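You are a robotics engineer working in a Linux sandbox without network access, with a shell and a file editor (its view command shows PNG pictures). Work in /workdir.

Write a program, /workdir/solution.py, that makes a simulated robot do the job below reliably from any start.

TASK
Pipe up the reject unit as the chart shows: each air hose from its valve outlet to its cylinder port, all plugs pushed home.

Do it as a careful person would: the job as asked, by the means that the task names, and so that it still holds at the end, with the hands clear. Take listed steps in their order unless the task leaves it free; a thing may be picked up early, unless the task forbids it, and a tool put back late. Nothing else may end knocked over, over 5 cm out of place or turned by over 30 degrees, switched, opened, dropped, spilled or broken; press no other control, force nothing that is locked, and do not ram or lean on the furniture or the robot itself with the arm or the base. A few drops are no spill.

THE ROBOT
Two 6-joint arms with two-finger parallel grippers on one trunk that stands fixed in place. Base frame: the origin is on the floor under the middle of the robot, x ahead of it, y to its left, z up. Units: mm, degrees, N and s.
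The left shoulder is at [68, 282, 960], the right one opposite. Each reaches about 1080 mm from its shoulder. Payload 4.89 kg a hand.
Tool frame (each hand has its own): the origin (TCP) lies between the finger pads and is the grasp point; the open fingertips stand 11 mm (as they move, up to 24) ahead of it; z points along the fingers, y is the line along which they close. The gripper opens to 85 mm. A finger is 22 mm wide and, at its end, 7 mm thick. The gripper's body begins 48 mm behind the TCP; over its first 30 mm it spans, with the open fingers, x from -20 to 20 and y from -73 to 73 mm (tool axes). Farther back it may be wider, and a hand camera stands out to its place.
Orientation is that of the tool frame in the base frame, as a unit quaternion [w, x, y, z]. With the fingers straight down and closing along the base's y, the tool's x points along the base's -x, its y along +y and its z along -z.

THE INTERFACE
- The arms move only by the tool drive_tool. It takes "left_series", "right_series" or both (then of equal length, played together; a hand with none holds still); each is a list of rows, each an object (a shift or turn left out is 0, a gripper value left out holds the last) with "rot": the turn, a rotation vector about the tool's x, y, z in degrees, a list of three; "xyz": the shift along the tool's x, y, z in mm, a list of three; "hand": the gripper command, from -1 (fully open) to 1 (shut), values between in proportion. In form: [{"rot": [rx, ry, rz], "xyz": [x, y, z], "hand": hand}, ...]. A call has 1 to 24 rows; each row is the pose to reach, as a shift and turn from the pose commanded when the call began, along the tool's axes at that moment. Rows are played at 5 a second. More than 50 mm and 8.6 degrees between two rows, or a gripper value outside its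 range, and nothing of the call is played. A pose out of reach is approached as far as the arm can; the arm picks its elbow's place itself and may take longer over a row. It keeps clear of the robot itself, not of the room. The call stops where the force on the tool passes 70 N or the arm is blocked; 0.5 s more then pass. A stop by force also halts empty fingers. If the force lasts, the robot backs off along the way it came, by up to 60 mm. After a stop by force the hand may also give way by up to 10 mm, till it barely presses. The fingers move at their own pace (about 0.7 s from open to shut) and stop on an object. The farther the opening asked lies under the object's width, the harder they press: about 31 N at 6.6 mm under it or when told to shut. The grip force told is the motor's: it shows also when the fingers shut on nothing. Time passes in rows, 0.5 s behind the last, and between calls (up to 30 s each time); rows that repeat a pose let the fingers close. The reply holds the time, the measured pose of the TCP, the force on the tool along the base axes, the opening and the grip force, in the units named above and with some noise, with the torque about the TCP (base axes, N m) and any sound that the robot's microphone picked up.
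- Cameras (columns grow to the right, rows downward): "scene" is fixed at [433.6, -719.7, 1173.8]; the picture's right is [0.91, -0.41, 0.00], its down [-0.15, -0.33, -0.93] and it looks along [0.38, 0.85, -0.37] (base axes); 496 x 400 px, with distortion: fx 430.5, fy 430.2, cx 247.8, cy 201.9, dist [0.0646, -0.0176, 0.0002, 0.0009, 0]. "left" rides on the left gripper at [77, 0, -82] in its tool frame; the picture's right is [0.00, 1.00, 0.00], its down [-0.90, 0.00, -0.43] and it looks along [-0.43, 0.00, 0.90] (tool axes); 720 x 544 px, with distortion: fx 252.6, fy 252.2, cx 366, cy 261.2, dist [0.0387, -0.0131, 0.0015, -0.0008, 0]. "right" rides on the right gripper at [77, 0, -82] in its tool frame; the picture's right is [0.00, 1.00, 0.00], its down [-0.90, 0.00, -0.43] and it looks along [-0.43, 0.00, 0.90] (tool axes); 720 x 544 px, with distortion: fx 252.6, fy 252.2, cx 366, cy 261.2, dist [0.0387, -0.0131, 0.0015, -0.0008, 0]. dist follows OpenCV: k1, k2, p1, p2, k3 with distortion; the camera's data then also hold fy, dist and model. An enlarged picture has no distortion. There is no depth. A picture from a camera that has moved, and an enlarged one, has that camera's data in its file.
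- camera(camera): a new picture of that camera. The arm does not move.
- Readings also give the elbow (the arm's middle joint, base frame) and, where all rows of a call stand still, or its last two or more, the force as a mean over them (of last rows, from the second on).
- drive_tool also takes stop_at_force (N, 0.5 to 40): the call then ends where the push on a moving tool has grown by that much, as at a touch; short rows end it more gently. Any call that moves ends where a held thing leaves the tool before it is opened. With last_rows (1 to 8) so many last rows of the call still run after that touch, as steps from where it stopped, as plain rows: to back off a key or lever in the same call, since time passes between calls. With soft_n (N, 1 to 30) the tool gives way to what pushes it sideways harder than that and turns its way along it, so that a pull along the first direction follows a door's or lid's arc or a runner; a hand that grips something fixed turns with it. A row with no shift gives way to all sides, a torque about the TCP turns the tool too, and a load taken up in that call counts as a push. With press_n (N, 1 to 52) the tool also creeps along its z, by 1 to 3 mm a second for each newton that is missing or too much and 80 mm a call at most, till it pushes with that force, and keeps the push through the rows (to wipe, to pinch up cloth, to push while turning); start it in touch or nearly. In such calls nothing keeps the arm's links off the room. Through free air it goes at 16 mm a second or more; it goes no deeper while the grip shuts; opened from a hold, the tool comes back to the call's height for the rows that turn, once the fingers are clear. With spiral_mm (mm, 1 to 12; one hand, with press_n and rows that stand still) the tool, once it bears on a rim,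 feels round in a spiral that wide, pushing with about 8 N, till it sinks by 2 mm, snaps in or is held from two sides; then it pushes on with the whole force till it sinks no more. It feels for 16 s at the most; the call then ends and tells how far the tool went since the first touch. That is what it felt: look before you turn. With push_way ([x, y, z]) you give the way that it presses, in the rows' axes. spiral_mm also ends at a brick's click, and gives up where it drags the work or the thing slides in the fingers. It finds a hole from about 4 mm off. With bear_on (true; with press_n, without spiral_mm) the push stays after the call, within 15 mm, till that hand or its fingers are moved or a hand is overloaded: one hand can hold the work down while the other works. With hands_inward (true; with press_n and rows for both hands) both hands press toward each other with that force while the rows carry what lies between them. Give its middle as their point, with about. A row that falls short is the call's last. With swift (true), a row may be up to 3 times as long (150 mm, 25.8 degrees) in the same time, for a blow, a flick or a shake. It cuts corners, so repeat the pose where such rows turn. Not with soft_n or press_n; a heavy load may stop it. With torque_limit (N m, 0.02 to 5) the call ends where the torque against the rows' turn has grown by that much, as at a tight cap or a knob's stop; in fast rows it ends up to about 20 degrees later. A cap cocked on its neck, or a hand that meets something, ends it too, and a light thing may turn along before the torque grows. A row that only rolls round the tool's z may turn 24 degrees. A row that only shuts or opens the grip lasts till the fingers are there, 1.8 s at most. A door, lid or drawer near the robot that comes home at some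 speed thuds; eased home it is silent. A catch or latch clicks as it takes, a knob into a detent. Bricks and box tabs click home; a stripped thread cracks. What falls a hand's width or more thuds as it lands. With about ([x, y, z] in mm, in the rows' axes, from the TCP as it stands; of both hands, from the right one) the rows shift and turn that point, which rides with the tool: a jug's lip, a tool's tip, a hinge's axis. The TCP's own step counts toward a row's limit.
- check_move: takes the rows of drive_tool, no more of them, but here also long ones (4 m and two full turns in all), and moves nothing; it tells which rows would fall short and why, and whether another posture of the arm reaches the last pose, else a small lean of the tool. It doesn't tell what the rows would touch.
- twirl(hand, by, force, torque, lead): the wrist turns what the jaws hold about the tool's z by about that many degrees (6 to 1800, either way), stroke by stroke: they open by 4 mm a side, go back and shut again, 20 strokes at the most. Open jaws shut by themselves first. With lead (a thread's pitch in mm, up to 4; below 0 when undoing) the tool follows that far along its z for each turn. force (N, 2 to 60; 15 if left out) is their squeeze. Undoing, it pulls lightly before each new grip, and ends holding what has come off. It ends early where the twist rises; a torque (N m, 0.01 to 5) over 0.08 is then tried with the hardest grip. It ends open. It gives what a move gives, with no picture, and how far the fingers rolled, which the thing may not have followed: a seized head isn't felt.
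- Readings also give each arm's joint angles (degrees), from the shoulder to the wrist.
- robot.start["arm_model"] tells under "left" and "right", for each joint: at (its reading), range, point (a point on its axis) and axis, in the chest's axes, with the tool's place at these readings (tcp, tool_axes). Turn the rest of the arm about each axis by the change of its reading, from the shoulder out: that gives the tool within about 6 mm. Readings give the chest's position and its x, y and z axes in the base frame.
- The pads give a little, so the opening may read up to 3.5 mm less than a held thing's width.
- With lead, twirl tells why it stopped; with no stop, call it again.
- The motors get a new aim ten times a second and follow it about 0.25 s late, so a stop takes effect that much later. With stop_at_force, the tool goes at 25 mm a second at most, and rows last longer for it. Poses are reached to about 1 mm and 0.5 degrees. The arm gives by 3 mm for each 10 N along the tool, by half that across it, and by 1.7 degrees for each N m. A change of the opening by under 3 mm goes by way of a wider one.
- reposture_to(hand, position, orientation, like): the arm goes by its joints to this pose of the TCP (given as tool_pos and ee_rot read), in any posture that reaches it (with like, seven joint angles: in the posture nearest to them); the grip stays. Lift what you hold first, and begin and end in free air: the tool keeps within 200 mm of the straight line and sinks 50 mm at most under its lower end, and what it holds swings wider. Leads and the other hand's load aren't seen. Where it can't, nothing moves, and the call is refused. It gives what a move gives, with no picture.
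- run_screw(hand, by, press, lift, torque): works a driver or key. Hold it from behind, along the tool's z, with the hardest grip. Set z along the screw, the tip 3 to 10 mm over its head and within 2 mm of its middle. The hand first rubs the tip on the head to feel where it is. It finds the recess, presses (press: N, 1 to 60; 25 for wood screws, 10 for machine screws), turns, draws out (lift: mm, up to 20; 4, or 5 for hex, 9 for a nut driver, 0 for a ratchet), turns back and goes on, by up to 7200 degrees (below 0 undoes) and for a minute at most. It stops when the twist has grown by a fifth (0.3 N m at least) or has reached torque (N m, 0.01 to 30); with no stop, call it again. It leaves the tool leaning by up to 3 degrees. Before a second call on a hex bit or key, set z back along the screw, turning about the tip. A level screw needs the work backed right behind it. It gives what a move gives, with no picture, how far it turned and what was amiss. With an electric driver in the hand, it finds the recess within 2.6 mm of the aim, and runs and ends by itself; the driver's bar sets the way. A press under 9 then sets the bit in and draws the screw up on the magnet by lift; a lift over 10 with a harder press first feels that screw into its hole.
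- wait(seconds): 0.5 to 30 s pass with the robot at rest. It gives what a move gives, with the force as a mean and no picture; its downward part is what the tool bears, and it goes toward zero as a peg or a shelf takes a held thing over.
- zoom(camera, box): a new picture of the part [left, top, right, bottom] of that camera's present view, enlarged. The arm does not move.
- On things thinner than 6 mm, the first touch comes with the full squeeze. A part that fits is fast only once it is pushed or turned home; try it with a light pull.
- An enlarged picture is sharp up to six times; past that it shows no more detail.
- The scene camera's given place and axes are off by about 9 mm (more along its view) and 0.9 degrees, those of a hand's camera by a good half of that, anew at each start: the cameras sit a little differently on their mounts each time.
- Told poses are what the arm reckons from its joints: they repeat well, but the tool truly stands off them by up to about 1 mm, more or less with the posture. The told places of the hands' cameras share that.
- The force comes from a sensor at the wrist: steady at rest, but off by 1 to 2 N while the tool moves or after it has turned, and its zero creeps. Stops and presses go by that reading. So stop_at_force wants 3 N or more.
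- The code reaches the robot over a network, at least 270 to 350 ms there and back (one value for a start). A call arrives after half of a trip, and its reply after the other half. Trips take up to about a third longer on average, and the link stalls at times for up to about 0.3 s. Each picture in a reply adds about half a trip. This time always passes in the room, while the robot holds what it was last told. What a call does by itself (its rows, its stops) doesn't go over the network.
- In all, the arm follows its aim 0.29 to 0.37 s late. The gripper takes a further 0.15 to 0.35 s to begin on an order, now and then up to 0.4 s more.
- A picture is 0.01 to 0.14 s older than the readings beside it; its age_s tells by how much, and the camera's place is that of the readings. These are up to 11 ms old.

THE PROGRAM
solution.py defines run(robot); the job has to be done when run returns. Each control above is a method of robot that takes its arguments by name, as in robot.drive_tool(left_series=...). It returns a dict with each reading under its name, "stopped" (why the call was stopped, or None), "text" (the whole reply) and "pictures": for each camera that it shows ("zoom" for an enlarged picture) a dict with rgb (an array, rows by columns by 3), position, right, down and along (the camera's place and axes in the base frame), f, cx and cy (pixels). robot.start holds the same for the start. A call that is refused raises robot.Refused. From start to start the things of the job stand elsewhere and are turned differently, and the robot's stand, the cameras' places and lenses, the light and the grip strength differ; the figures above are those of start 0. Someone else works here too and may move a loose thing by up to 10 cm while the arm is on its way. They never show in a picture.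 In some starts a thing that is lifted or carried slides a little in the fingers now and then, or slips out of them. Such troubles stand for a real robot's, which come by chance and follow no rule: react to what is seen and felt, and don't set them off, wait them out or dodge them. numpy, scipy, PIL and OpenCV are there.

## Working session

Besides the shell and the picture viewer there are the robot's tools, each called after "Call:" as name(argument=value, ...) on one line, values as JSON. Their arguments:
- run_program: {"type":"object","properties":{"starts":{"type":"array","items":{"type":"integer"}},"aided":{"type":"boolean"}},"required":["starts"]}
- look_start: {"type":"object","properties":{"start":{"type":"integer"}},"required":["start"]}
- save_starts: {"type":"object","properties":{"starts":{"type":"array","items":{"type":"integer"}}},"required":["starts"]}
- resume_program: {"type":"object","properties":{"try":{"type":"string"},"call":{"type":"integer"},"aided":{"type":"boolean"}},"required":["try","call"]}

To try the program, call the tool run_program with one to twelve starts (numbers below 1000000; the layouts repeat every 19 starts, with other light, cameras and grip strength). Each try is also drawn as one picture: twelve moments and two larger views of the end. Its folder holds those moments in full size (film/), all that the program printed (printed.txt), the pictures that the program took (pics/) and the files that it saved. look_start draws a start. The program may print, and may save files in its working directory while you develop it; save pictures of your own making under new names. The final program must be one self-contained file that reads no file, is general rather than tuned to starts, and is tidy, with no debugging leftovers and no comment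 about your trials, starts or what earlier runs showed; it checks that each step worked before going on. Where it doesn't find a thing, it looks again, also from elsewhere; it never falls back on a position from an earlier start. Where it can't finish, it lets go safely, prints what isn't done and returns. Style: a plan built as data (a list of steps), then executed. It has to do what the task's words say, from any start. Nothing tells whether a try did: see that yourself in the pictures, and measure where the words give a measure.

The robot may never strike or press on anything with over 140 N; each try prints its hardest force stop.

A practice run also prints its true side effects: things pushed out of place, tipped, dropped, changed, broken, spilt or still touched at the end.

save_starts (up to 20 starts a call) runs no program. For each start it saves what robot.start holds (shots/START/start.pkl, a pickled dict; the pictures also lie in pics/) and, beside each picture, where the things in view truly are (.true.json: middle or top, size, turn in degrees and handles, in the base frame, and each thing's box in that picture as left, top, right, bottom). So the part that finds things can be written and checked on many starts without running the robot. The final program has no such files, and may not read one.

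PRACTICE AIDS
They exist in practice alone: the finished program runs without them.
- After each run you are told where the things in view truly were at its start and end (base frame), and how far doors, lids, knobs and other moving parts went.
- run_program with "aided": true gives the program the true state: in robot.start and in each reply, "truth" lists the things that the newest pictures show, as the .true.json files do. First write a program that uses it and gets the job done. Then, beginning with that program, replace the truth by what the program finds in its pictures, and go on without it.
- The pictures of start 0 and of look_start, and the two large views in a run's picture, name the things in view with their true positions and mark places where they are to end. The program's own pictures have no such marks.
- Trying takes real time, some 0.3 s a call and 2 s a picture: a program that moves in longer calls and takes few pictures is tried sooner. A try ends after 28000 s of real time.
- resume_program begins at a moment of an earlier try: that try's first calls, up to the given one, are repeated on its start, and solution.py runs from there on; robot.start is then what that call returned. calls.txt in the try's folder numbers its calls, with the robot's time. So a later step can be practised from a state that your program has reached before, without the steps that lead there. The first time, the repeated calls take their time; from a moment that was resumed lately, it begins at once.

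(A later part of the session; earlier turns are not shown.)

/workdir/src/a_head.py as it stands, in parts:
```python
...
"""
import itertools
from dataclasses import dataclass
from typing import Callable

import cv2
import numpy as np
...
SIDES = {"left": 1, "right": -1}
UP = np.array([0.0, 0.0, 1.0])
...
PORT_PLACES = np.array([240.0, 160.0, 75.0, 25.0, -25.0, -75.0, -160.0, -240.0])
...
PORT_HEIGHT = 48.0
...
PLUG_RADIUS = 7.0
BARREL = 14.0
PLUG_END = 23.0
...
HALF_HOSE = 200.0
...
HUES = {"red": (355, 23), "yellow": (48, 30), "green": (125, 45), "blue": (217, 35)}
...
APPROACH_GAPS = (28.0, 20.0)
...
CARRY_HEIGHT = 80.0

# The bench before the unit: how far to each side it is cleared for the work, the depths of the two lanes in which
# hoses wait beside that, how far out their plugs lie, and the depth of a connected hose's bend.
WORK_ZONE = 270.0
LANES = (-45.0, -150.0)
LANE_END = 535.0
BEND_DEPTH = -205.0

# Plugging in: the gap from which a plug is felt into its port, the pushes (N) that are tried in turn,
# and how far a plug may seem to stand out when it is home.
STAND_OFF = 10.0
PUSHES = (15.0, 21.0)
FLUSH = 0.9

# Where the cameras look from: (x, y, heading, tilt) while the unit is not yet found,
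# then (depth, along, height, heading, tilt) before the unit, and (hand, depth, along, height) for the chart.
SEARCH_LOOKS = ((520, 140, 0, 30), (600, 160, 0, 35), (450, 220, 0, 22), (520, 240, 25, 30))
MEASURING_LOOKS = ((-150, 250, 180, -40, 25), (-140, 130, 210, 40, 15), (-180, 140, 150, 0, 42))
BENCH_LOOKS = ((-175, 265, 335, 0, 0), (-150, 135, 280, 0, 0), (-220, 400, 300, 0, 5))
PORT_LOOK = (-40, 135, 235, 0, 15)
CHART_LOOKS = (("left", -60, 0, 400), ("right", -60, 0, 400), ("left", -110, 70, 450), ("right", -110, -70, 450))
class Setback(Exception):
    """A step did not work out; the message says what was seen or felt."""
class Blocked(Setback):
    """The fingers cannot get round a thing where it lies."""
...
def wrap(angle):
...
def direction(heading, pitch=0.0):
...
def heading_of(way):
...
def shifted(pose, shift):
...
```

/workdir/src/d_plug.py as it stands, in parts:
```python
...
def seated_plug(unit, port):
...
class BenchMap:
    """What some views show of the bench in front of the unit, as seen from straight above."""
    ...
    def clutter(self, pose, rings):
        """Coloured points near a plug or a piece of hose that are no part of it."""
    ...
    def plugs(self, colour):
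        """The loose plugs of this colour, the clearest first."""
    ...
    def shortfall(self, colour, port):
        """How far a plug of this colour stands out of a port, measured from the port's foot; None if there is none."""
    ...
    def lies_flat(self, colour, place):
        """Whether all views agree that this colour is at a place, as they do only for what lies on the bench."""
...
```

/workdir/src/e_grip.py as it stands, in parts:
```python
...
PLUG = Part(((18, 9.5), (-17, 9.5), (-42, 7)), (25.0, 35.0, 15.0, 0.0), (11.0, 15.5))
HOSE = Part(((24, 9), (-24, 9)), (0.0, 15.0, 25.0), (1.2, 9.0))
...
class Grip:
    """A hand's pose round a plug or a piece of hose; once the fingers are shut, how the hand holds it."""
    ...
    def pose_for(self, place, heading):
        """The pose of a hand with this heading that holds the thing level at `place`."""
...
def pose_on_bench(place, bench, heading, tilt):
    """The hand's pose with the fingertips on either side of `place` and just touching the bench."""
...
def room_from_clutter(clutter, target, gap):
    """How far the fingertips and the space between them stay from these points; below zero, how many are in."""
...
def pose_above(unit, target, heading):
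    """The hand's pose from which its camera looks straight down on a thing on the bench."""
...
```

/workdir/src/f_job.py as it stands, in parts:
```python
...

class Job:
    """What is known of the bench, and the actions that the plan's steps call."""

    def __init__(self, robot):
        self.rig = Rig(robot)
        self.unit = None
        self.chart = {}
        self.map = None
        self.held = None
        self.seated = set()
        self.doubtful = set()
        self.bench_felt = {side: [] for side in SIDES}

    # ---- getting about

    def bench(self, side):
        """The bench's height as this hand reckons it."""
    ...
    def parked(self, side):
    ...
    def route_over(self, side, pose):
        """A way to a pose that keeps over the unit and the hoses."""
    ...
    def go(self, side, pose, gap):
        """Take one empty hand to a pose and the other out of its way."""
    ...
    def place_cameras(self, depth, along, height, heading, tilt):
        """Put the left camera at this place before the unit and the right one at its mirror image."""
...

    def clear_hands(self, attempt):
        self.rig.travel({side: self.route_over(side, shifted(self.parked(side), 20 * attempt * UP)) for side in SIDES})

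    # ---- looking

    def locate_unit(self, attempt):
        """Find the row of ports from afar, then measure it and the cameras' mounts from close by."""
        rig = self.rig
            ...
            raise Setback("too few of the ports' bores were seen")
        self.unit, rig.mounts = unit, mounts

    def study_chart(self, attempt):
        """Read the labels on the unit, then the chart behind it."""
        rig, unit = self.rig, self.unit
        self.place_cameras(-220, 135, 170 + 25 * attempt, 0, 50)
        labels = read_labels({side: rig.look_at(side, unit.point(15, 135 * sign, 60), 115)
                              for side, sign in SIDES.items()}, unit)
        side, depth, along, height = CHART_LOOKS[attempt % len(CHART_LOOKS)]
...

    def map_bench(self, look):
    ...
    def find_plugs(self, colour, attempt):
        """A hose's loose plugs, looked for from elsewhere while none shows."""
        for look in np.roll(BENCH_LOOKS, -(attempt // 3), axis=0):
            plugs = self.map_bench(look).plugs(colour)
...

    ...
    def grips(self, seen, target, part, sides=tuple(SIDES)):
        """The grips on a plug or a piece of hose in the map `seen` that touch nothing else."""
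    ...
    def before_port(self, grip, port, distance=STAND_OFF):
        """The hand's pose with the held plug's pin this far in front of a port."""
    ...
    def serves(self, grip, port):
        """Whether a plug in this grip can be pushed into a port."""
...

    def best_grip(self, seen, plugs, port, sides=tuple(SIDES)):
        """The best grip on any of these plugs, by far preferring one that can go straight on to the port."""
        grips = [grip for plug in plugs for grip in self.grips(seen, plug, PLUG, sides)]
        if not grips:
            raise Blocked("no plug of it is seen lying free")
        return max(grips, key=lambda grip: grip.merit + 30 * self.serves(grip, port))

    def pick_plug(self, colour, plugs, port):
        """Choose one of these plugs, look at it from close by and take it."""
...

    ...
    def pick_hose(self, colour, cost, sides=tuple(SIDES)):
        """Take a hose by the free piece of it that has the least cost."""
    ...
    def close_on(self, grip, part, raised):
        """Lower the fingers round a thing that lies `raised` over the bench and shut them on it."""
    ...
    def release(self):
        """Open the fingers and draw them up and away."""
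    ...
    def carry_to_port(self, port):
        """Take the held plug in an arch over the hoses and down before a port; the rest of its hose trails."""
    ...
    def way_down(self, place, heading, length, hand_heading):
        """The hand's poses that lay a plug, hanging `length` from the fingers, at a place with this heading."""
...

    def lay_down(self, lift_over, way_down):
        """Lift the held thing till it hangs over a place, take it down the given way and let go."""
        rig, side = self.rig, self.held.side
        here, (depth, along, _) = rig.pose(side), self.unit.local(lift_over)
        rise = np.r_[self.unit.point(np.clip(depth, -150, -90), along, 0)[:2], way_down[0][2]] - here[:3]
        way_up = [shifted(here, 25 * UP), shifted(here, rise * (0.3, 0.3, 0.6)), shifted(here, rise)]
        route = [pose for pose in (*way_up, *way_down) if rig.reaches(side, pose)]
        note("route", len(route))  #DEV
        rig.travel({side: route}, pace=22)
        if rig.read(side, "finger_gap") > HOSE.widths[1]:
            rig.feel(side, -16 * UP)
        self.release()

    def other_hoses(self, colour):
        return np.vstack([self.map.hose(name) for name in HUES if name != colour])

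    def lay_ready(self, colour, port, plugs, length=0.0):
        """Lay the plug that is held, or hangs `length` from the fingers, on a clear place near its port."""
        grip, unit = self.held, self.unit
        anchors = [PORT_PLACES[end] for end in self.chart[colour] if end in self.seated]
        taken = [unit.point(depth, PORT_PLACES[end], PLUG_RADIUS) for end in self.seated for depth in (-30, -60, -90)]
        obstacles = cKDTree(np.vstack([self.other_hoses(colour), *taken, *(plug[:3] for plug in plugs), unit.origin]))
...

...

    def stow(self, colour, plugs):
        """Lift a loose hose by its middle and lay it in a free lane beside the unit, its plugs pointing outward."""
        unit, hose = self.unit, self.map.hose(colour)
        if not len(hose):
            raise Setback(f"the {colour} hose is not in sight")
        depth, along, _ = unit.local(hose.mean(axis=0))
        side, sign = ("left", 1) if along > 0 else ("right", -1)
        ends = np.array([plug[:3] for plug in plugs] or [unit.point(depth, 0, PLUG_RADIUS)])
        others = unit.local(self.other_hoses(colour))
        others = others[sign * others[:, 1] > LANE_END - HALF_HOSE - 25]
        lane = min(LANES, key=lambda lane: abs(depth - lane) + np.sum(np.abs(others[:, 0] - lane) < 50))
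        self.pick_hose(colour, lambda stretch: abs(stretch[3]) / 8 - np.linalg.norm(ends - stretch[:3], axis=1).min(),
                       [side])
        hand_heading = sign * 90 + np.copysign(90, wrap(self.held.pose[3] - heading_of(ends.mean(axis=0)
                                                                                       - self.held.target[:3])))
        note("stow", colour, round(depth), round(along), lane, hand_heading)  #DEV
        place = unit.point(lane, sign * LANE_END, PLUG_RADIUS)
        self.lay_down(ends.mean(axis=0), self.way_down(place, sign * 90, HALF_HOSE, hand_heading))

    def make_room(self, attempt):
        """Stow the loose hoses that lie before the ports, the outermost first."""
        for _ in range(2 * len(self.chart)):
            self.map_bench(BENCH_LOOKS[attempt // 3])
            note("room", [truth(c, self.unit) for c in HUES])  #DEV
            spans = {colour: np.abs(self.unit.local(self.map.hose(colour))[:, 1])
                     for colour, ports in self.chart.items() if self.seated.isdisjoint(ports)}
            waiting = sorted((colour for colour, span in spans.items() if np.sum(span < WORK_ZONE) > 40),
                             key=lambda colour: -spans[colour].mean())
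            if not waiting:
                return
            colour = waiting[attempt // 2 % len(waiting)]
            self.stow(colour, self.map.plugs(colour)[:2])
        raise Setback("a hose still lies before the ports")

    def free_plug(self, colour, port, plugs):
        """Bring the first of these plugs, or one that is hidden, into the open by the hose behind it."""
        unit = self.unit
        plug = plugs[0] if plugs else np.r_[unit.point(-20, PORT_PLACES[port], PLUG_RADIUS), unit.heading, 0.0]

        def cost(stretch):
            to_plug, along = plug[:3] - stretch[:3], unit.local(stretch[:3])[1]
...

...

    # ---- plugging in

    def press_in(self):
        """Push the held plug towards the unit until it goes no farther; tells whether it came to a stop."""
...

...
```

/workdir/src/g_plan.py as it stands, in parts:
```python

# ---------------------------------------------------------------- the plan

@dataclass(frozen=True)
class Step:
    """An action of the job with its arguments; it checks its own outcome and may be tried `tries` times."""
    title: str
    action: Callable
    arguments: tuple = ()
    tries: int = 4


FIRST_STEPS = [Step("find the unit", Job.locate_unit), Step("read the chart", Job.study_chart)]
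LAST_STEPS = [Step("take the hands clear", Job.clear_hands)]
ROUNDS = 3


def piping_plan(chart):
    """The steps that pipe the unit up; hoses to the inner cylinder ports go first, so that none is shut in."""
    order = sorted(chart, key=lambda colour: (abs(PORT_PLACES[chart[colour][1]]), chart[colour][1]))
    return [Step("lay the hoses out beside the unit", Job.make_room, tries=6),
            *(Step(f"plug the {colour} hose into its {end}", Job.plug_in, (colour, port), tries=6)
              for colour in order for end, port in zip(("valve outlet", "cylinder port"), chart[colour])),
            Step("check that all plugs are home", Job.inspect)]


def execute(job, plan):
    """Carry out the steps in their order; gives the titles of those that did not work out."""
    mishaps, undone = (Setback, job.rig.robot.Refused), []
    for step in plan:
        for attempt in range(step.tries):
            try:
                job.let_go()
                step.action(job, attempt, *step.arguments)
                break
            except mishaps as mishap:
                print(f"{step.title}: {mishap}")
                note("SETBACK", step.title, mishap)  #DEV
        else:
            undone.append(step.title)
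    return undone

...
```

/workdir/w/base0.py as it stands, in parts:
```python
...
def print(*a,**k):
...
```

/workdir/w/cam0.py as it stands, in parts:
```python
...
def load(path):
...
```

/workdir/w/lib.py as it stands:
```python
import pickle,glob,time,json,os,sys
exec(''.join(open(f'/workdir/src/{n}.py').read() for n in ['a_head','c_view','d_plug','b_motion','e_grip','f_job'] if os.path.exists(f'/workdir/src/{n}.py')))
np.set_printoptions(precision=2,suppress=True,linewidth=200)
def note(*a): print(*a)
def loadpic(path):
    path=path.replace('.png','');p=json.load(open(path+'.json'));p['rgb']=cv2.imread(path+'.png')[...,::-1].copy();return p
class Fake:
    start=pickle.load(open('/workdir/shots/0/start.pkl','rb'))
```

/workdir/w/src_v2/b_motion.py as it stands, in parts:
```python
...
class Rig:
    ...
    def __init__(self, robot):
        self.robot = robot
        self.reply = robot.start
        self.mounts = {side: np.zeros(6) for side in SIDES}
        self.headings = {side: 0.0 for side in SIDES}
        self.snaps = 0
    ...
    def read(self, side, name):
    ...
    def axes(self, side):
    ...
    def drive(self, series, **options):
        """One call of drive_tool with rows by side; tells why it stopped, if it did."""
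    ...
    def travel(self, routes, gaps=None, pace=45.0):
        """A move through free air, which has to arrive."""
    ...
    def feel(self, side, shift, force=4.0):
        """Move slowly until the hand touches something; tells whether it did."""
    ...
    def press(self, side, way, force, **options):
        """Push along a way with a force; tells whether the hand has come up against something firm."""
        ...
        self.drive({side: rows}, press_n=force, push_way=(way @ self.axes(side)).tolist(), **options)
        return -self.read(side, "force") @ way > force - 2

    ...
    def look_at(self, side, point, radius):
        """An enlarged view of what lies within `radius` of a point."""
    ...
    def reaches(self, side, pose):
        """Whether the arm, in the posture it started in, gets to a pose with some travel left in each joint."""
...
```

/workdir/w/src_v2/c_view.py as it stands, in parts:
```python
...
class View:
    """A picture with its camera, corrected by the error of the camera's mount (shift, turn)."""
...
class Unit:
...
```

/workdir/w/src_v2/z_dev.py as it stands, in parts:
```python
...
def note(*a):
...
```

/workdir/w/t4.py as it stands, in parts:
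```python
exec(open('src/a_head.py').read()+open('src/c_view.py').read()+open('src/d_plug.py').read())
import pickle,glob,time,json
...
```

```bash
cd /workdir; cat runs/014_start4/log.txt | cut -c1-260; python3 w/maps.py 014_start11@:9 014_start4@:9; nproc; ls shots
```

```text
[12 t15 p014] unit [862.8  -0.4 788.3] -0.22250095974192988 {'left': ([-1.9,  0.7, -4.5, -0.4, -0.1, -0.4]), 'right': ([ 1.8, -2.3, 13.1,  0.3, -0.2, -0.4])} {'left': 14, 'right': 21}
[18 t22 p021] likeness [1.  1.  0.9 0.9] [0.3 0.4 0.3 0.3]
[18 t22 p021] likeness [0.9 1.  0.9 0.9] [0.6 0.6 0.7 0.5]
[18 t22 p021] chart {'red': (2, 0), 'yellow': (3, 6), 'blue': (4, 1), 'green': (5, 7)}
[21 t27 p025] room ['T(-77 100 7 h-88 t90) (-34 103 7 h-83 t90)', 'T(-177 188 7 h-93 t90) (-135 194 7 h-95 t90)', 'T(-184 -142 7 h84 t90) (-140 -147 7 h84 t90)', 'T(-81 -90 7 h58 t90) (-44 -114 7 h58 t90)']
[23 t32 p028] hose yellow left [-159.1  386.3] [8.3 0. ] 28.0 32
[28 t43 p028] touch True -0.6 raised 0.0 gap 3.1 38.5
[28 t43 p028] stow yellow -153 267 -150.0 180.0
[28 t43 p028] route 6
[37 t68 p046] room ['T(-77 100 7 h-88 t90) (-34 103 7 h-83 t90)', 'T(-111 568 7 h84 t90) (-188 564 7 h91 t90)', 'T(-184 -142 7 h84 t90) (-140 -147 7 h84 t90)', 'T(-81 -90 7 h58 t90) (-44 -114 7 h58 t90)']
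[39 t73 p049] hose green right [-176.1 -340. ] [-3.9  0. ] 28.0 31
[44 t84 p049] touch True -0.7 raised 0.0 gap 3.1 38.8
[44 t84 p049] stow green -167 -218 -150.0 -180.0
[44 t84 p049] route 6
[53 t108 p067] room ['T(-77 100 7 h-88 t90) (-34 103 7 h-83 t90)', 'T(-111 568 7 h84 t90) (-188 564 7 h91 t90)', 'T(-144 -547 7 h-109 t90) (-204 -491 7 h-98 t90)', 'T(-81 -91 7 h59 t90) (-44 -114 7 h58 t90)']
[55 t114 p070] hose red left [-67.8 298.9] [-13.6   0. ] 28.0 30
[60 t125 p070] touch True 0.0 raised 0.0 gap 3.1 39.1
[60 t125 p070] stow red -63 170 -45.0 180.0
[60 t125 p070] route 5
[69 t150 p088] room ['T(-57 501 7 h82 t90) (-106 499 7 h86 t90)', 'T(-111 568 7 h84 t90) (-188 564 7 h91 t90)', 'T(-144 -547 7 h-109 t90) (-204 -491 7 h-98 t90)', 'T(-81 -91 7 h59 t90) (-44 -114 7 h58 t90)']
[71 t155 p091] hose blue right [-155.9 -277.6] [-5.2  0. ] 28.0 29
[76 t166 p091] touch True 0.2 raised 0.0 gap 3.1 38.7
[76 t166 p091] stow blue -102 -166 -45.0 -180.0
[76 t166 p091] route 6
[85 t190 p108] room ['T(-59 500 7 h81 t90) (-107 499 7 h85 t90)', 'T(-111 568 7 h84 t90) (-188 564 7 h91 t90)', 'T(-144 -547 7 h-109 t90) (-204 -491 7 h-98 t90)', 'T(-10 -495 7 h-94 t90) (-81 -483 7 h-95 t90)']
[88 t192 p111] survey blue [([ -82., -483.,  -95.]), ([ -11., -495.,  -94.])] T(-10 -495 7 h-94 t90) (-81 -483 7 h-95 t90)
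[92 t204 p116] pick right tilt 15.0 gap 28.0 merit 33.1 fill 0.96 top (0.4 -0.4 0.3 h0 p0/0) both (0.2 -0.6 -1.0 h0 p7/0)
[96 t212 p116] touch True -0.2 raised 0.0 gap 13.9 38.9
[99 t221 p124] in hand (-0.3 -0.3 -0.7 h-0 p0/0)
[100 t224 p124] felt [-5.4  0.2 -0. ]
[101 t229 p124] press [-15.5  -0.8   1.1] [842.8 -25.1 808.5] True 1
[107 t237 p134] survey blue [([ -64., -275.,  -50.])] T(-13 -25 48 h0 t89) (-64 -275 7 h-49 t90)
[111 t248 p138] pick right tilt 25.0 gap 28.0 merit 36.1 fill 0.91 top (-0.3 -0.4 0.3 h-1 p0/0) both (-1.4 -0.6 -1.5 h-1 p19/0)
[115 t256 p138] touch True 0.1 raised 0.0 gap 13.9 39.2
[118 t265 p147] in hand (0.4 -0.3 -0.7 h1 p0/0)
[119 t268 p147] felt [-5.9  0.4 -0.3]
[120 t272 p147] press [-14.9  -2.1   2.1] [838.7 160.1 808.6] True 2
[126 t281 p156] survey yellow [([-109.,  565.,   84.]), ([-186.,  562.,   91.])] T(-111 568 7 h84 t90) (-188 564 7 h91 t90)
[126 t281 p156] blocked no plug of it is seen lying free
[128 t287 p158] hose yellow left [-116.3  475. ] [83.6  0. ] 28.0 26
[133 t297 p158] touch True -0.1 raised 0.0 gap 5.3 36.2
[133 t297 p158] lay [-85. 240.   7.] -0.22250095974192988 90.70392304222177
[133 t297 p158] route 7
[140 t312 p172] survey yellow [([-124.,  397.,   45.]), ([-82., 239.,  -3.])] T(-82 240 7 h1 t91) (-124 398 7 h45 t90)
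[140 t312 p172] blocked no plug of it is seen lying free
[142 t318 p174] hose yellow left [-167.1  233.9] [-10.4   0. ] 28.0 25
[147 t328 p174] touch True -0.2 raised 0.0 gap 2.9 38.8
[147 t328 p174] lay [-135.  165.    7.] -0.22250095974192988 85.4902427847537
[147 t328 p174] route 7
[153 t340 p186] survey yellow [([-139.,  156.,   -2.]), ([-142.,  320.,   33.])] T(-138 157 7 h-2 t90) (-142 321 7 h33 t90)
[157 t349 p191] pick left tilt 25.0 gap 28.0 merit 36.1 fill 0.99 top (0.1 0.1 0.4 h-1 p-0/0) both (0.3 0.1 -0.2 h-0 p6/0)
[161 t358 p191] touch True -0.1 raised 0.0 gap 13.9 38.3
[163 t362 p197] in hand (-0.1 -0.3 0.3 h-0 p0/0)
[164 t366 p197] felt [-5.3  0.5 -0.5]
[165 t370 p197] press [-16.2   1.6   2.5] [838.7  25.  808.2] True 3
[171 t378 p206] survey yellow [([-136.,  314.,   85.])] T(-13 25 48 h0 t90) (-137 316 7 h85 t90)
[175 t390 p211] pick left tilt 25.0 gap 28.0 merit 36.1 fill 0.97 top (-1.0 -0.8 0.3 h0 p-0/0) both (-0.8 -0.9 -0.5 h-0 p7/0)
[179 t398 p211] touch True -0.0 raised 0.0 gap 13.9 38.9
[182 t407 p218] in hand (-0.9 0.7 -1.7 h-0 p0/1)
[183 t411 p218] felt [-5.   0.2 -0.2]
[184 t415 p218] press [-16.7   6.8   1.7] [ 838.6 -160.3  808.2] True 4
[190 t423 p227] survey red [([-113.,  213., -149.]), ([-49., 450., 125.])] T(-51 452 7 h125 t90) (-115 213 7 h-150 t89)
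[192 t428 p229] hose red left [ 22.  365.8] [-46.5  15. ] 28.0 31
[197 t439 p229] touch True -0.1 raised 0.0 gap 2.4 38.8
[197 t439 p229] stow red -36 329 -45.0 180.0
[197 t439 p229] route 5
[201 t454 p229] !! F7 thud None
[206 t464 p245] survey red [([-69., 540.,  12.]), ([-32., 541., -33.])] T(-33 541 7 h145 t90) (-71 541 7 h-170 t90)
[210 t473 p249] pick left tilt 25.0 gap 28.0 merit 31.0 fill 0.97 top (-0.2 0.4 0.4 h179 p-0/0) both (-0.1 0.2 -0.7 h179 p8/0)
[214 t482 p249] touch True 0.0 raised 0.0 gap 13.9 38.8
[217 t491 p257] in hand (-0.9 -0.3 -0.7 h179 p0/4)
[218 t494 p257] felt [-7.1  0.7 -1.9]
[219 t498 p257] press [-15.2   4.9  -1.1] [838.7  74.9 807.6] True 5
[225 t506 p265] survey red [([-87., 272.,  57.])] T(-13 75 48 h-179 t91) (-87 273 7 h57 t90)
[229 t517 p270] pick left tilt 25.0 gap 28.0 merit 36.1 fill 0.98 top (0.2 0.1 0.3 h-0 p-0/0) both (0.4 -0.1 -0.5 h-0 p5/0)
[233 t526 p270] touch True -0.1 raised 0.0 gap 13.9 39.1
[235 t530 p276] in hand (-0.3 -0.3 0.3 h-0 p0/0)
[236 t533 p276] felt [-6.   0.4 -0.4]
[237 t537 p276] press [-14.7   1.    2.3] [838.4 240.  808.2] True 6
[243 t544 p285] survey green [([-139., -522., -109.]), ([-203., -491., -100.])] T(-139 -523 7 h-109 t90) (-203 -491 7 h-99 t90)
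[247 t557 p289] pick right tilt 25.0 gap 28.0 merit 36.1 fill 0.95 top (-0.3 -0.2 0.3 h0 p0/0) both (-0.2 -0.3 -0.9 h0 p6/0)
[251 t566 p289] touch True -0.2 raised 0.0 gap 13.9 38.0
[254 t574 p297] in hand (1.5 -0.3 -0.7 h-0 p0/0)
[255 t578 p297] felt [-5.5  0.4 -0.3]
[256 t582 p297] press [-14.8  -3.    0.7] [838.8 -74.9 808.7] True 7
[262 t590 p305] survey green [([-173., -368.,  -90.])] T(-12 -75 48 h0 t89) (-172 -369 7 h-89 t90)
[266 t603 p310] pick right tilt 25.0 gap 28.0 merit 36.1 fill 0.97 top (-0.4 -0.8 0.3 h-1 p0/0) both (-0.3 -1.0 -1.0 h-1 p4/0)
[270 t612 p310] touch True -0.0 raised 0.0 gap 13.7 38.8
[272 t617 p316] in hand (-0.2 -0.3 0.3 h1 p0/0)
[273 t620 p316] felt [-6.3  0.5 -0.8]
[274 t624 p316] press [-16.4   1.    2.2] [ 839.1 -239.7  808.3] True 8
[280 t633 p324] shortfalls {0: (0.4), 1: (0.3), 2: (0.9), 3: (0.6), 4: (0.3), 5: (0.2), 6: (-0.0), 7: (-0.5)}
[283 t637 p328] room ['T(-13 75 48 h-179 t91) (-14 240 48 h1 t90)', 'T(-13 25 48 h0 t90) (-12 -160 48 h0 t89)', 'T(-12 -75 48 h0 t89) (-12 -240 48 h0 t90)', 'T(-13 -25 48 h0 t89) (-13 160 48 h0 t89)']
[285 t641 p330] shortfalls {2: (0.7)}
[289 t652 p330] touch False -0.5 raised 41.0 gap 13.9 38.8
[290 t656 p330] press [-14.1   2.5   2.9] [837.4  75.3 806.8] True 8
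[296 t664 p341] shortfalls {0: (0.3), 1: (0.2), 2: (0.6), 3: (0.7), 4: (0.5), 5: (0.3), 6: (0.2), 7: (-0.5)}
[297 t670 p341] END {0, 1, 2, 3, 4, 5, 6, 7} set()
[297 t670 p341] real 960 cpu 51
2
0
1
10
11
12
13
14
15
16
17
18
2
3
4
5
6
7
8
9
```

View /workdir/w/m.png

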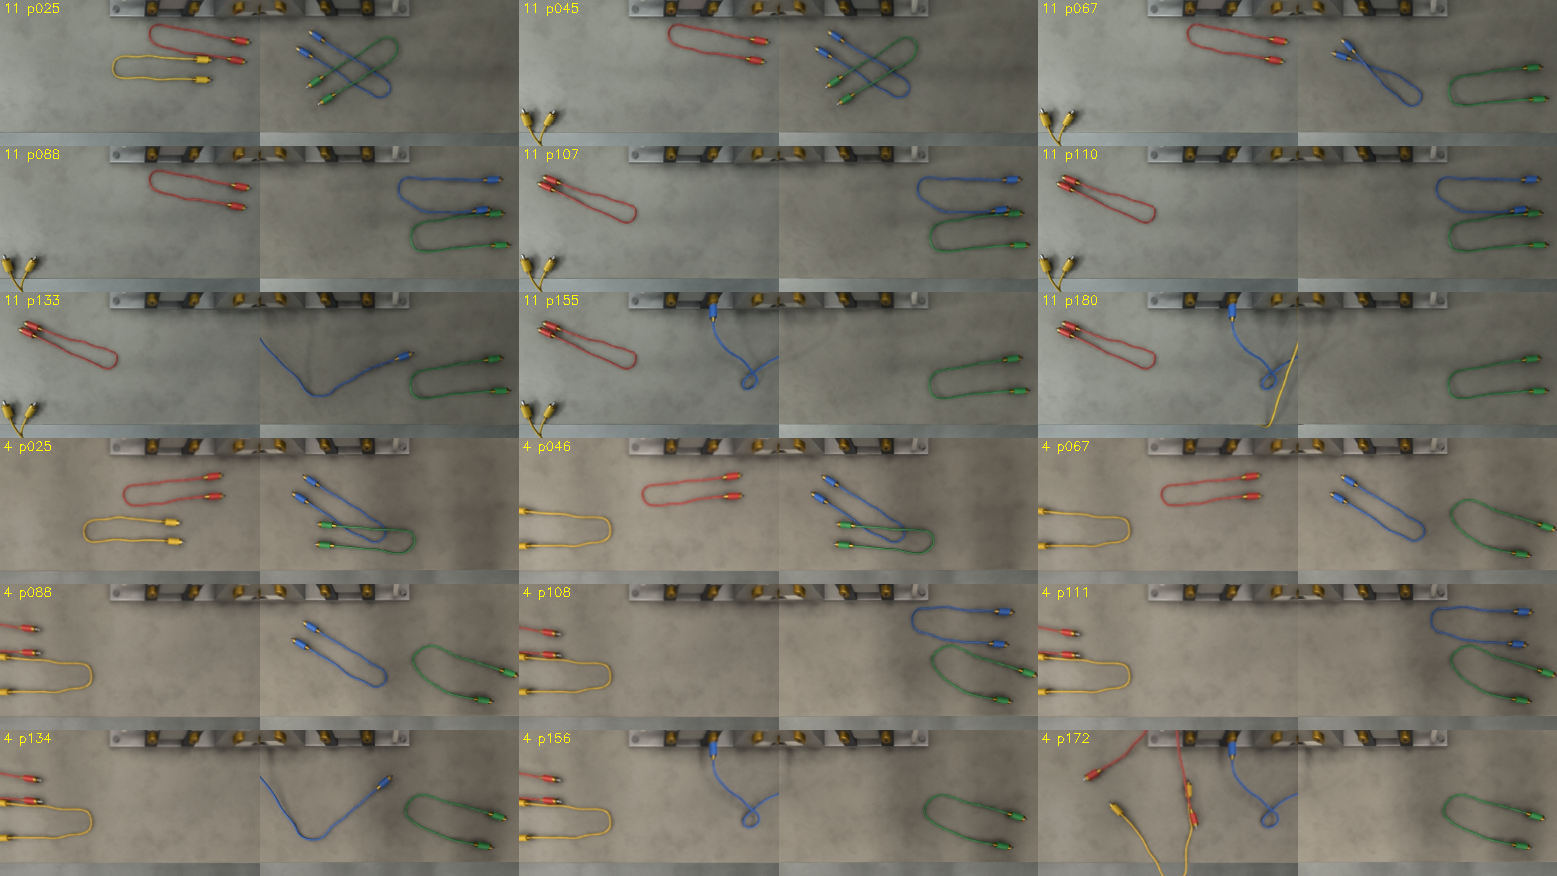

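```bash
cd /workdir; sed -n '260,272p;300,310p' runs/014_start11/calls.txt | cut -c1-400; ls runs/014_start11; cat runs/014_start11/printed.txt | head -30; python3 - <<'E'
import pickle
s=pickle.load(open('/workdir/shots/0/start.pkl','rb'))
import pprint
pprint.pprint(s['arm_model'])
E
```

```text
260 602.8 s drive_tool
261 604.0 s drive_tool
262 605.9 s drive_tool
263 610.9 s drive_tool
264 611.3 s zoom
265 614.4 s drive_tool
266 618.6 s drive_tool
267 622.9 s drive_tool
268 624.0 s drive_tool
269 626.4 s drive_tool
270 629.4 s drive_tool
271 631.7 s drive_tool
272 633.4 s drive_tool
300 695.4 s drive_tool
301 695.7 s zoom
302 699.0 s drive_tool
303 703.3 s drive_tool
304 704.5 s drive_tool
305 716.6 s drive_tool
306 720.8 s drive_tool
307 722.2 s drive_tool
308 723.8 s drive_tool
309 725.8 s drive_tool
310 729.4 s drive_tool
calls.txt
film
film.png
log.txt
pics
printed.txt
solution.py
plug the green hose into its cylinder port: the plug did not snap into its port
{'left': {'at': [-3.14, -0.58, 0.0, 91.5, 90.94, 90.0, -3.14],
          'axis': [[0.0, 0.0, -1.0],
                   [-0.0547, 0.9985, 0.0],
                   [0.0, 0.0, 0.0],
                   [-0.0547, 0.9985, 0.0],
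                   [0.0547, -0.9985, 0.0],
                   [0.9985, 0.0547, 0.0002],
                   [-0.0002, -0.0001, 1.0]],
          'point': [[60.0, 420.0, 0.0],
                    [67.6, 282.2, 0.0],
                    [67.6, 282.2, 0.0],
                    [56.1, 412.8, 425.0],
                    [447.5, 434.2, 418.7],
                    [454.4, 307.4, 418.7],
                    [554.3, 312.9, 318.7]],
          'range': [[-170.0, 170.0],
                    [-95.0, 112.0],
                    [0.0, 0.0],
                    [2.0, 164.0],
                    [-66.0, 273.0],
                    [-170.0, 170.0],
                    [-175.0, 175.0]],
          'slides': [False, False, False, False, False, False, False],
          'tcp': [554.3, 312.9, 176.6],
          'tool_axes': [[-1.0, 0.0, -0.0002],
                        [0.0, 1.0, 0.0001],
                        [0.0002, 0.0001, -1.0]]},
 'right': {'at': [10.04, 0.24, 0.0, 91.18, 91.38, 90.01, 10.02],
           'axis': [[0.0, 0.0, 1.0],
                    [-0.1743, 0.9847, 0.0],
                    [0.0, 0.0, 0.0],
                    [-0.1743, 0.9847, 0.0],
                    [0.1743, -0.9847, 0.0],
                    [-0.9847, -0.1743, 0.0007],
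                    [-0.0006, -0.0002, -1.0]],
           'point': [[60.0, -420.0, 0.0],
                     [36.0, -284.1, 0.0],
                     [36.0, -284.1, 0.0],
                     [60.6, -412.8, 425.0],
                     [446.4, -344.5, 415.3],
                     [424.3, -219.4, 415.3],
                     [522.7, -202.0, 315.2]],
           'range': [[-170.0, 170.0],
                     [-95.0, 112.0],
                     [0.0, 0.0],
                     [2.0, 164.0],
                     [-66.0, 273.0],
                     [-170.0, 170.0],
                     [-175.0, 175.0]],
           'slides': [False, False, False, False, False, False, False],
           'tcp': [522.6, -202.1, 173.2],
           'tool_axes': [[-1.0, -0.0003, 0.0006],
                         [-0.0003, 1.0, -0.0002],
                         [-0.0006, -0.0002, -1.0]]}}
```

```bash
cd /workdir; cat >> w/lib.py <<'E'
import re
def offline(run, pic, seated=()):
    run=glob.glob(f'/workdir/runs/{run}')[0];L=open(run+'/log.txt').read()
    l=[l for l in L.splitlines() if '] unit' in l][-1];n=[float(x) for x in re.findall(r'-?\d+\.\d*(?:e-?\d+)?',l.split('unit')[1])]
    class F: start=pickle.load(open('/workdir/shots/%d/start.pkl'%(int(run.split('start')[1])%19),'rb'))
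    job=Job(F);job.unit=Unit(n[:3],n[3]);m=job.rig.mounts={'left':np.array(n[4:10]),'right':np.array(n[10:16])}
    job.chart={'red': (2, 0), 'yellow': (3, 6), 'blue': (4, 1), 'green': (5, 7)};job.seated=set(seated)
    Fs=sorted(glob.glob(run+'/pics/*_left.png')+glob.glob(run+'/pics/*_right.png'))
    i=[os.path.basename(f)[:3] for f in Fs].index('%03d'%pic)
    job.map=BenchMap([View(loadpic(f),k,m[k]) for k,f in (('left',Fs[i-1]),('right',Fs[i]))],job.unit,job.seated)
    return job
E
cat > w/t1.py <<'E'
exec(open('/workdir/w/lib.py').read())
for pic in (156,172):
    job=offline('014_start4',pic,(4,1))
    for p in job.map.plugs('yellow'):
        c=job.map.clutter(p,PLUG.outline)
        print(pic,job.unit.local(p[:3]),p[3],[room_from_clutter(c,p,g) for g in APPROACH_GAPS])
        for i in (0,1):
            m=BenchMap([job.map.views[i]],job.unit,job.seated);c=m.clutter(p,PLUG.outline);print('  view',i,[room_from_clutter(c,p,g) for g in APPROACH_GAPS])
        pose=pose_on_bench(p[:3],740,p[3],25)
        print([job.rig.reaches('left',q) for q in (pose,shifted(pose,130*UP),pose_above(job.unit,p,p[3]))])
E
python3 w/t1.py
```

```text
156 [-109.11  565.8     7.01] 83.65991586340817 [np.float64(-12.0), np.float64(-12.0)]
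  view 0 [np.float64(-12.0), np.float64(-12.0)]
  view 1 [np.float64(10.0), np.float64(10.0)]
[True, True, True]
156 [-186.11  562.58    7.  ] 91.36452100159147 [np.float64(10.0), np.float64(10.0)]
  view 0 [np.float64(10.0), np.float64(10.0)]
  view 1 [np.float64(10.0), np.float64(10.0)]
[True, True, True]
172 [-124.4   396.78    7.  ] 45.020757766655265 [np.float64(10.0), np.float64(10.0)]
  view 0 [np.float64(10.0), np.float64(10.0)]
  view 1 [np.float64(10.0), np.float64(10.0)]
[True, True, True]
172 [-81.65 238.77   7.  ] -3.0861708769842835 [np.float64(-3.0), np.float64(-3.0)]
  view 0 [np.float64(-3.0), np.float64(-3.0)]
  view 1 [np.float64(10.0), np.float64(10.0)]
[True, True, True]
```

```bash
cd /workdir; cp -r src w/src_v3; python3 - <<'E'
import re
def sub(path, a, b, new):
    s=open(path).read(); i=s.index(a); j=s.index(b,i) if b else len(s)
    open(path,'w').write(s[:i]+new+s[j:])
def rep(path, a, b):
    s=open(path).read(); assert s.count(a)==1,(a,s.count(a)); open(path,'w').write(s.replace(a,b))
F='src/f_job.py'
sub(F,"        self.unit = None\n","        self.bench_felt",'''        self.unit = None
        self.measured = False
        self.chart = {}
        self.map = None
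        self.room_made = False
        self.held = None
        self.visited = set()
        self.seated = {}
        self.pushed_to = {}
''')
sub(F,"    def clear_hands","    # ---- looking",'''    def clear_hands(self, attempt):
        self.rig.travel({side: self.route_over(side, shifted(self.parked(side), 20 * attempt * UP)) for side in SIDES})

    def hands_are_clear(self):
        return all(np.linalg.norm((self.rig.pose(side) - self.parked(side))[:2]) < 10 for side in SIDES)

''')
rep(F,"        self.unit, rig.mounts = unit, mounts\n","        self.unit, rig.mounts, self.measured = unit, mounts, True\n")
rep(F,'''        """A hose's loose plugs, looked for from elsewhere while none shows."""
        for look in np.roll(BENCH_LOOKS, -(attempt // 3), axis=0):''','''        """A hose's loose plugs, looked for from elsewhere while none shows."""
        for look in np.roll(BENCH_LOOKS, -(attempt // 2), axis=0):''')
sub(F,"    def best_grip","    def pick_plug",'''    def best_grip(self, seen, plugs, port, sides=tuple(SIDES)):
        """The best grip on the first of these plugs that lies free, preferring one that can go on to the port."""
        for plug in plugs:
            if grips := self.grips(seen, plug, PLUG, sides):
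                return max(grips, key=lambda grip: grip.merit + 30 * self.serves(grip, port))
        raise Blocked("no plug of it is seen lying free")

''')
sub(F,"    def lay_down","    def other_hoses",'''    def lay_down(self, lift_over, way_down):
        """Lift the held thing till it hangs over a place, take it down the given way and let go."""
        rig, side = self.rig, self.held.side
        here, (depth, along, _) = rig.pose(side), self.unit.local(lift_over)
        rise = np.r_[self.unit.point(np.clip(depth, -130, -90), along, 0)[:2], way_down[0][2]] - here[:3]
        way_up = [shifted(here, 25 * UP), shifted(here, rise * (0.3, 0.3, 0.6)), shifted(here, rise)]
        route = [rig.within_reach(side, pose) for pose in (*way_up, *way_down)]
        note("route", np.array([a[0] - b[0] for a, b in zip(route, (*way_up, *way_down))]))  #DEV
        rig.travel({side: route}, pace=22)
        if rig.read(side, "finger_gap") > HOSE.widths[1]:
            rig.feel(side, -16 * UP)
        self.release()

    def anchors(self, colour):
        """Where along the row of ports a hose is connected."""
        return [PORT_PLACES[port] for port in self.chart[colour] if port in self.seated]

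''')
rep(F,'''        grip, unit = self.held, self.unit
        anchors = [PORT_PLACES[end] for end in self.chart[colour] if end in self.seated]
''','''        grip, unit, anchors = self.held, self.unit, self.anchors(colour)
''')
sub(F,"    def stow","    # ---- plugging in",'''    def stow(self, colour, plugs):
        """Lift a loose hose by its middle and lay it in a free lane beside the unit, its plugs pointing outward."""
        unit, hose = self.unit, self.map.hose(colour)
        if not len(hose):
            raise Setback(f"the {colour} hose is not in sight")
        depth, along, _ = unit.local(hose.mean(axis=0))
        side, sign = ("left", 1) if along > 0 else ("right", -1)
        ends = np.array([plug[:3] for plug in plugs] or [unit.point(depth, 0, PLUG_RADIUS)])
        others = unit.local(self.other_hoses(colour))
        others = others[sign * others[:, 1] > LANE_END - HALF_HOSE]
        own = LANES[hose_order(self.chart).index(colour) // len(SIDES)]
        lane = min(LANES, key=lambda lane: 5 * abs(lane - own) + np.sum(np.abs(others[:, 0] - lane) < 50))
        self.pick_hose(colour, lambda stretch: abs(stretch[3]) / 8 - np.linalg.norm(ends - stretch[:3], axis=1).min(),
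                       [side])
        hand_heading = unit.heading
        if side == "right": hand_heading = -165.0  #DEV
        note("stow", colour, round(depth), round(along), lane, hand_heading)  #DEV
        place = unit.point(lane, sign * LANE_END, PLUG_RADIUS)
        self.lay_down(ends.mean(axis=0), self.way_down(place, unit.heading + sign * 90, HALF_HOSE, hand_heading))

    def make_room(self, attempt):
        """Stow the loose hoses that lie before the ports, the outermost first."""
        for _ in range(2 * len(self.chart)):
            self.map_bench(BENCH_LOOKS[attempt // 3 % len(BENCH_LOOKS)])
            note("room", [truth(c, self.unit) for c in HUES])  #DEV
            spans = {colour: np.abs(self.unit.local(self.map.hose(colour))[:, 1]) for colour in self.chart}
            waiting = sorted((colour for colour, span in spans.items() if np.sum(span < WORK_ZONE) > 40),
                             key=lambda colour: -spans[colour].mean())
            if not waiting:
                self.room_made = True
                return
            colour = waiting[attempt // 2 % len(waiting)]
            self.stow(colour, self.map.plugs(colour)[:2])
        raise Setback("a hose still lies before the ports")

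    def free_plug(self, colour, port, plugs):
        """Bring the first of these plugs into the open by the hose behind it."""
        def cost(stretch):
            to_plug, along = plugs[0][:3] - stretch[:3], self.unit.local(stretch[:3])[1]
            risky = (any(abs(along - PORT_PLACES[end]) < 22 for end in self.seated)
                     or not self.map.lies_flat(colour, stretch[:3]))
            return (np.linalg.norm(to_plug - 55 * direction(plugs[0][3]))
                    + 2 * abs(wrap(heading_of(to_plug) - stretch[3])) + 150 * risky)

        self.pick_hose(colour, cost)
        self.lay_ready(colour, port, plugs, min(np.linalg.norm(plugs[0][:3] - self.held.target[:3]), 140))

    def haul_in(self, colour, port):
        """Bring up a plug that is hidden or hangs over the edge, by swinging its hose over its connected end."""
        unit, (anchor,) = self.unit, self.anchors(colour)
        root = unit.point(-BARREL - PLUG_END, anchor, PORT_HEIGHT)

        def cost(stretch):
            risky = unit.local(stretch[:3])[0] < BENCH_EDGE + 15 or not self.map.lies_flat(colour, stretch[:3])
            return abs(stretch[3]) / 8 - np.linalg.norm(stretch[:3] - root) + 150 * risky

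        self.pick_hose(colour, cost)
        grip, sign = self.held, np.sign(PORT_PLACES[port] - anchor)
        radius = np.linalg.norm(grip.target[:3] - root)
        top = root + radius * (0.85 * UP - 0.2 * unit.inward)
        end = unit.point(-100, anchor + sign * 0.7 * radius, PLUG_RADIUS + 16)
        self.lay_down(top, [grip.pose_for(place, unit.heading) for place in (top, end)])

''')
sub(F,"    def press_in",None,'''    def leading(self, plugs):
        """Of a stowed hose's two plugs, the one behind which the other will trail; none if it lies otherwise."""
        for first, second in itertools.permutations(plugs, 2):
            along = self.unit.local(second[:3])[1]
            forward = np.sign(along) * (direction(first[3] + 90) + direction(second[3] + 90))
            if abs(along) > WORK_ZONE - 30 and np.sign(along) * second[3] > 10 and (second - first)[:3] @ forward > 0:
                return [first]
        return []

    def fetch_plug(self, colour, port, attempt):
        """Get a plug of this hose into a hand that can take it to the port, laying it otherwise if need be."""
        loose = not self.anchors(colour)
        for shifts in range(4):
            plugs = self.find_plugs(colour, attempt)
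            if loose and not shifts and not self.leading(plugs):
                self.stow(colour, plugs)
                continue
            try:
                self.pick_plug(colour, self.leading(plugs) + plugs, port)
            except Blocked as blocked:  #DEV
                note("blocked", blocked)  #DEV
            #FINAL except Blocked:
                if loose and (shifts < 2 or not plugs):
                    self.stow(colour, plugs)
                elif plugs:
                    self.free_plug(colour, port, plugs)
                else:
                    self.haul_in(colour, port)
                continue
            if self.serves(self.held, port):
                return
            self.lay_ready(colour, port, plugs)
        raise Setback("no plug of it could be gripped")

    def press_in(self, force):
        """Push the held plug towards the unit; tells whether it is still held and has come to a stop."""
        firm = self.rig.press(self.held.side, self.unit.inward, force)
        note("press", self.rig.read(self.held.side, "force"), self.rig.pose(self.held.side)[:3], firm, self.rig.snaps)  #DEV
        return firm and self.rig.read(self.held.side, "finger_gap") > PLUG.widths[0]

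    def ease_off(self):
        side = self.held.side
        self.rig.drive({side: [{"xyz": (-4 * self.unit.inward @ self.rig.axes(side)).tolist()}]})

    def push_home(self, port):
        """Feel the held plug into a port, and push until it has snapped in and goes no farther."""
        rig, side, inward = self.rig, self.held.side, self.unit.inward
        if rig.read(side, "finger_gap") < PLUG.widths[0]:
            raise Setback("the plug is no longer between the fingers")
        snaps = rig.snaps
        self.visited.add(port)
        snap("port", self, port)  #DEV
        rig.feel(side, (STAND_OFF + 16) * inward)
        note("felt", rig.pose(side)[:3] - self.before_port(self.held, port, -9)[:3])  #DEV
        for force, feel_round in PUSHES:
            if feel_round and rig.snaps == snaps:
                self.ease_off()
                rig.press(side, inward, force, spiral_mm=feel_round)
                note("spiral", rig.pose(side)[:3] - self.before_port(self.held, port, -9)[:3], rig.reply["stopped"])  #DEV
            if self.press_in(force) and rig.snaps > snaps:
                break
        if rig.snaps == snaps:
            rig.travel({side: [shifted(rig.pose(side), -(STAND_OFF + 18) * inward)]}, pace=5)
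            raise Setback("the plug did not snap into its port")

    def press_again(self, port):
        """Take hold of a plug that already sits in its port, and push it home."""
        side, plug = "left" if PORT_PLACES[port] > 0 else "right", seated_plug(self.unit, port)
        plug = shifted(plug, -(self.seated[port] + 1) * self.unit.inward)
        grip = Grip(side, pose_on_bench(plug, self.bench(side), plug[3], PLUG.tilts[0]), plug, max(APPROACH_GAPS), 0.0)
        self.go(side, shifted(grip.pose, 80 * UP), grip.gap)
        self.close_on(grip, PLUG, PORT_HEIGHT - PLUG_RADIUS)
        if not any(self.press_in(force) for force, _ in PUSHES):
            raise Setback("the plug did not come to a stop in its port")

    def inspect(self):
        """See which of the ports that were worked on have their plug in them, and how far each stands out."""
        due = {port: colour for colour, ports in self.chart.items() for port in ports if port in self.visited}
        found = {}
        for look in PORT_LOOKS:
            if len(found) < len(due):
                self.place_cameras(*look)
            for side, sign in SIDES.items():
                if ports := [port for port in due if PORT_PLACES[port] * sign > 0 and port not in found]:
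                    view = self.rig.look_at(side, self.unit.point(-20, 135 * sign, PORT_HEIGHT), 105)
                    seen = BenchMap([view], self.unit, ())
                    found |= {port: out for port in ports if (out := seen.shortfall(due[port], port)) is not None}
        note("shortfalls", {p: found.get(p) and round(found[p], 1) for p in sorted(due)})  #DEV
        self.seated = found

    def is_home(self, port):
        """Whether a port's plug was pushed to its stop, and was last seen flush and no farther out than then."""
        return self.seated.get(port, np.inf) < min(self.pushed_to.get(port, -np.inf) + CREEP, FLUSH)

    def plug_in(self, colour, port, attempt):
        """Push a plug of this hose home in this port, then look at it and at all those before it."""
        if attempt:
            self.inspect()
        if port not in self.seated:
            self.fetch_plug(colour, port, attempt)
            self.carry_to_port(port)
            self.push_home(port)
        elif not self.is_home(port):
            self.press_again(port)
        else:
            return
        self.ease_off()
        self.release()
        self.inspect()
        self.pushed_to[port] = self.seated.get(port, -np.inf)
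        if not self.is_home(port):
            raise Setback("the plug is not seen flush in its port")

    def let_go(self):
        """After a setback: lay what is still held on the bench, unless it is in a port, and open the fingers."""
        if not self.held:
            return
        pose, gap = self.rig.pose(self.held.side), self.rig.read(self.held.side, "finger_gap")
        depth, along, height = self.unit.local(pose[:3])
        if gap > HOSE.widths[0] and (depth < -42 or height > CARRY_HEIGHT):
            place = self.unit.point(-95, along, PLUG_RADIUS)
            with suppress(*self.rig.mishaps):
                self.lay_down(place, self.way_down(place, pose[3], 0.0, pose[3]))
        if self.held:
            with suppress(*self.rig.mishaps):
                self.release()
''')
rep(F,'''class Job:
    """What is known of the bench, and the actions that the plan's steps call."""
''','''def hose_order(chart):
    """The hoses' colours, those to the inner cylinder ports first, so that no port is shut in."""
    return sorted(chart, key=lambda colour: (abs(PORT_PLACES[chart[colour][1]]), chart[colour][1]))


class Job:
    """What is known of the bench, and the actions that the plan's steps call.

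    `visited` are the ports that a plug was brought to. For those with their plug in them, `seated` tells how far
    it was last seen to stand out, and `pushed_to` how far it did right after its push.
    """
''')
open('src/g_plan.py','w').write('''

# ---------------------------------------------------------------- the plan

@dataclass
class Step:
    """An action, which is given the number of its attempt, and the check that tells whether its aim holds."""
    title: str
    action: Callable[[int], None]
    holds: Callable[[], bool]
    tries: int = 4
    attempts: int = 0


def survey_plan(job):
    return [Step("find the unit", job.locate_unit, lambda: job.measured),
            Step("read the chart", job.study_chart, lambda: bool(job.chart))]


def piping_plan(job):
    return [Step("lay the hoses out beside the unit", job.make_room, lambda: job.room_made or bool(job.seated), 6),
            *(Step(f"plug the {colour} hose into its {end}",
                   partial(job.plug_in, colour, port), partial(job.is_home, port), 8)
              for colour in hose_order(job.chart)
              for end, port in zip(("valve outlet", "cylinder port"), job.chart[colour])),
            Step("take the hands clear", job.clear_hands, job.hands_are_clear)]


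def execute(job, plan):
    """Work on the first step that does not hold and has tries left; gives the titles of those that stay undone."""
    while step := next((step for step in plan if step.attempts < step.tries and not step.holds()), None):
        try:
            step.action(step.attempts)
        except job.rig.mishaps as mishap:
            print(f"{step.title}: {mishap}")
            note("SETBACK", step.title, mishap)  #DEV
            job.let_go()
        step.attempts += 1
    return [step.title for step in plan if not step.holds()]


def run(robot):
    job = Job(robot)
    undone = execute(job, survey_plan(job))
    undone = [*undone, "pipe up the unit"] if undone else execute(job, piping_plan(job))
    print("Not done: " + "; ".join(undone) if undone else "Done: all hoses are connected and all plugs are home.")
    note("END", undone)  #DEV
''')
rep(F,'''        rig, unit = self.rig, self.unit
        self.place_cameras(-220''','''        rig, unit = self.rig, self.unit
        if not self.measured:
            raise Setback("the unit's place is not known")
        self.place_cameras(-220''')
B='src/b_motion.py'
rep(B,"        self.reply = robot.start\n","        self.reply = robot.start\n        self.mishaps = (Setback, robot.Refused)\n")
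rep(B,"@ way > force - 2","@ way > force - 3")
open(B,'a').write('''
    def within_reach(self, side, pose):
        """The pose, drawn back towards the robot as far as is needed for the arm to get there."""
        drawn_back = (shifted(pose, (-back, 0, 0)) for back in range(0, 100, 10))
        return next((near for near in drawn_back if self.reaches(side, near)), pose)
''')
A='src/a_head.py'
rep(A,"import itertools\nfrom dataclasses import dataclass\n","import itertools\nfrom contextlib import suppress\nfrom dataclasses import dataclass\nfrom functools import partial\n")
sub(A,"# The bench before the unit","# Where the cameras",'''# The bench before the unit: how far to each side it is cleared for the work, the depths of the two lanes in which
# hoses wait beside that, how far out their plugs lie, and the depths of a connected hose's bend and of the edge.
WORK_ZONE = 270.0
LANES = (-45.0, -155.0)
LANE_END = 535.0
BEND_DEPTH = -205.0
BENCH_EDGE = -243.0

# Plugging in: the gap from which a plug is felt into its port, the pushes that are tried in turn (force in N, how
# widely the bore is felt for first), how far a plug may seem to stand out when it is home, and to creep out later.
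STAND_OFF = 10.0
PUSHES = ((15.0, 0), (18.0, 0), (20.0, 6), (22.0, 0))
FLUSH = 1.3
CREEP = 0.6

''')
rep(A,"PORT_LOOK = (-40, 135, 235, 0, 15)","PORT_LOOKS = ((-40, 135, 235, 0, 15), (-55, 95, 255, 0, 15))")
E
cat > w/x_stow.py <<'E'

def _run(robot):
    job = Job(robot)
    execute(job, survey_plan(job)[:1])
    job.chart = {'red': (2, 0), 'yellow': (3, 6), 'blue': (4, 1), 'green': (5, 7)}
    execute(job, piping_plan(job)[:1])
E
python3 --version; python3 w/build.py w/x_stow.py
```

```text
Python 3.13.15
```

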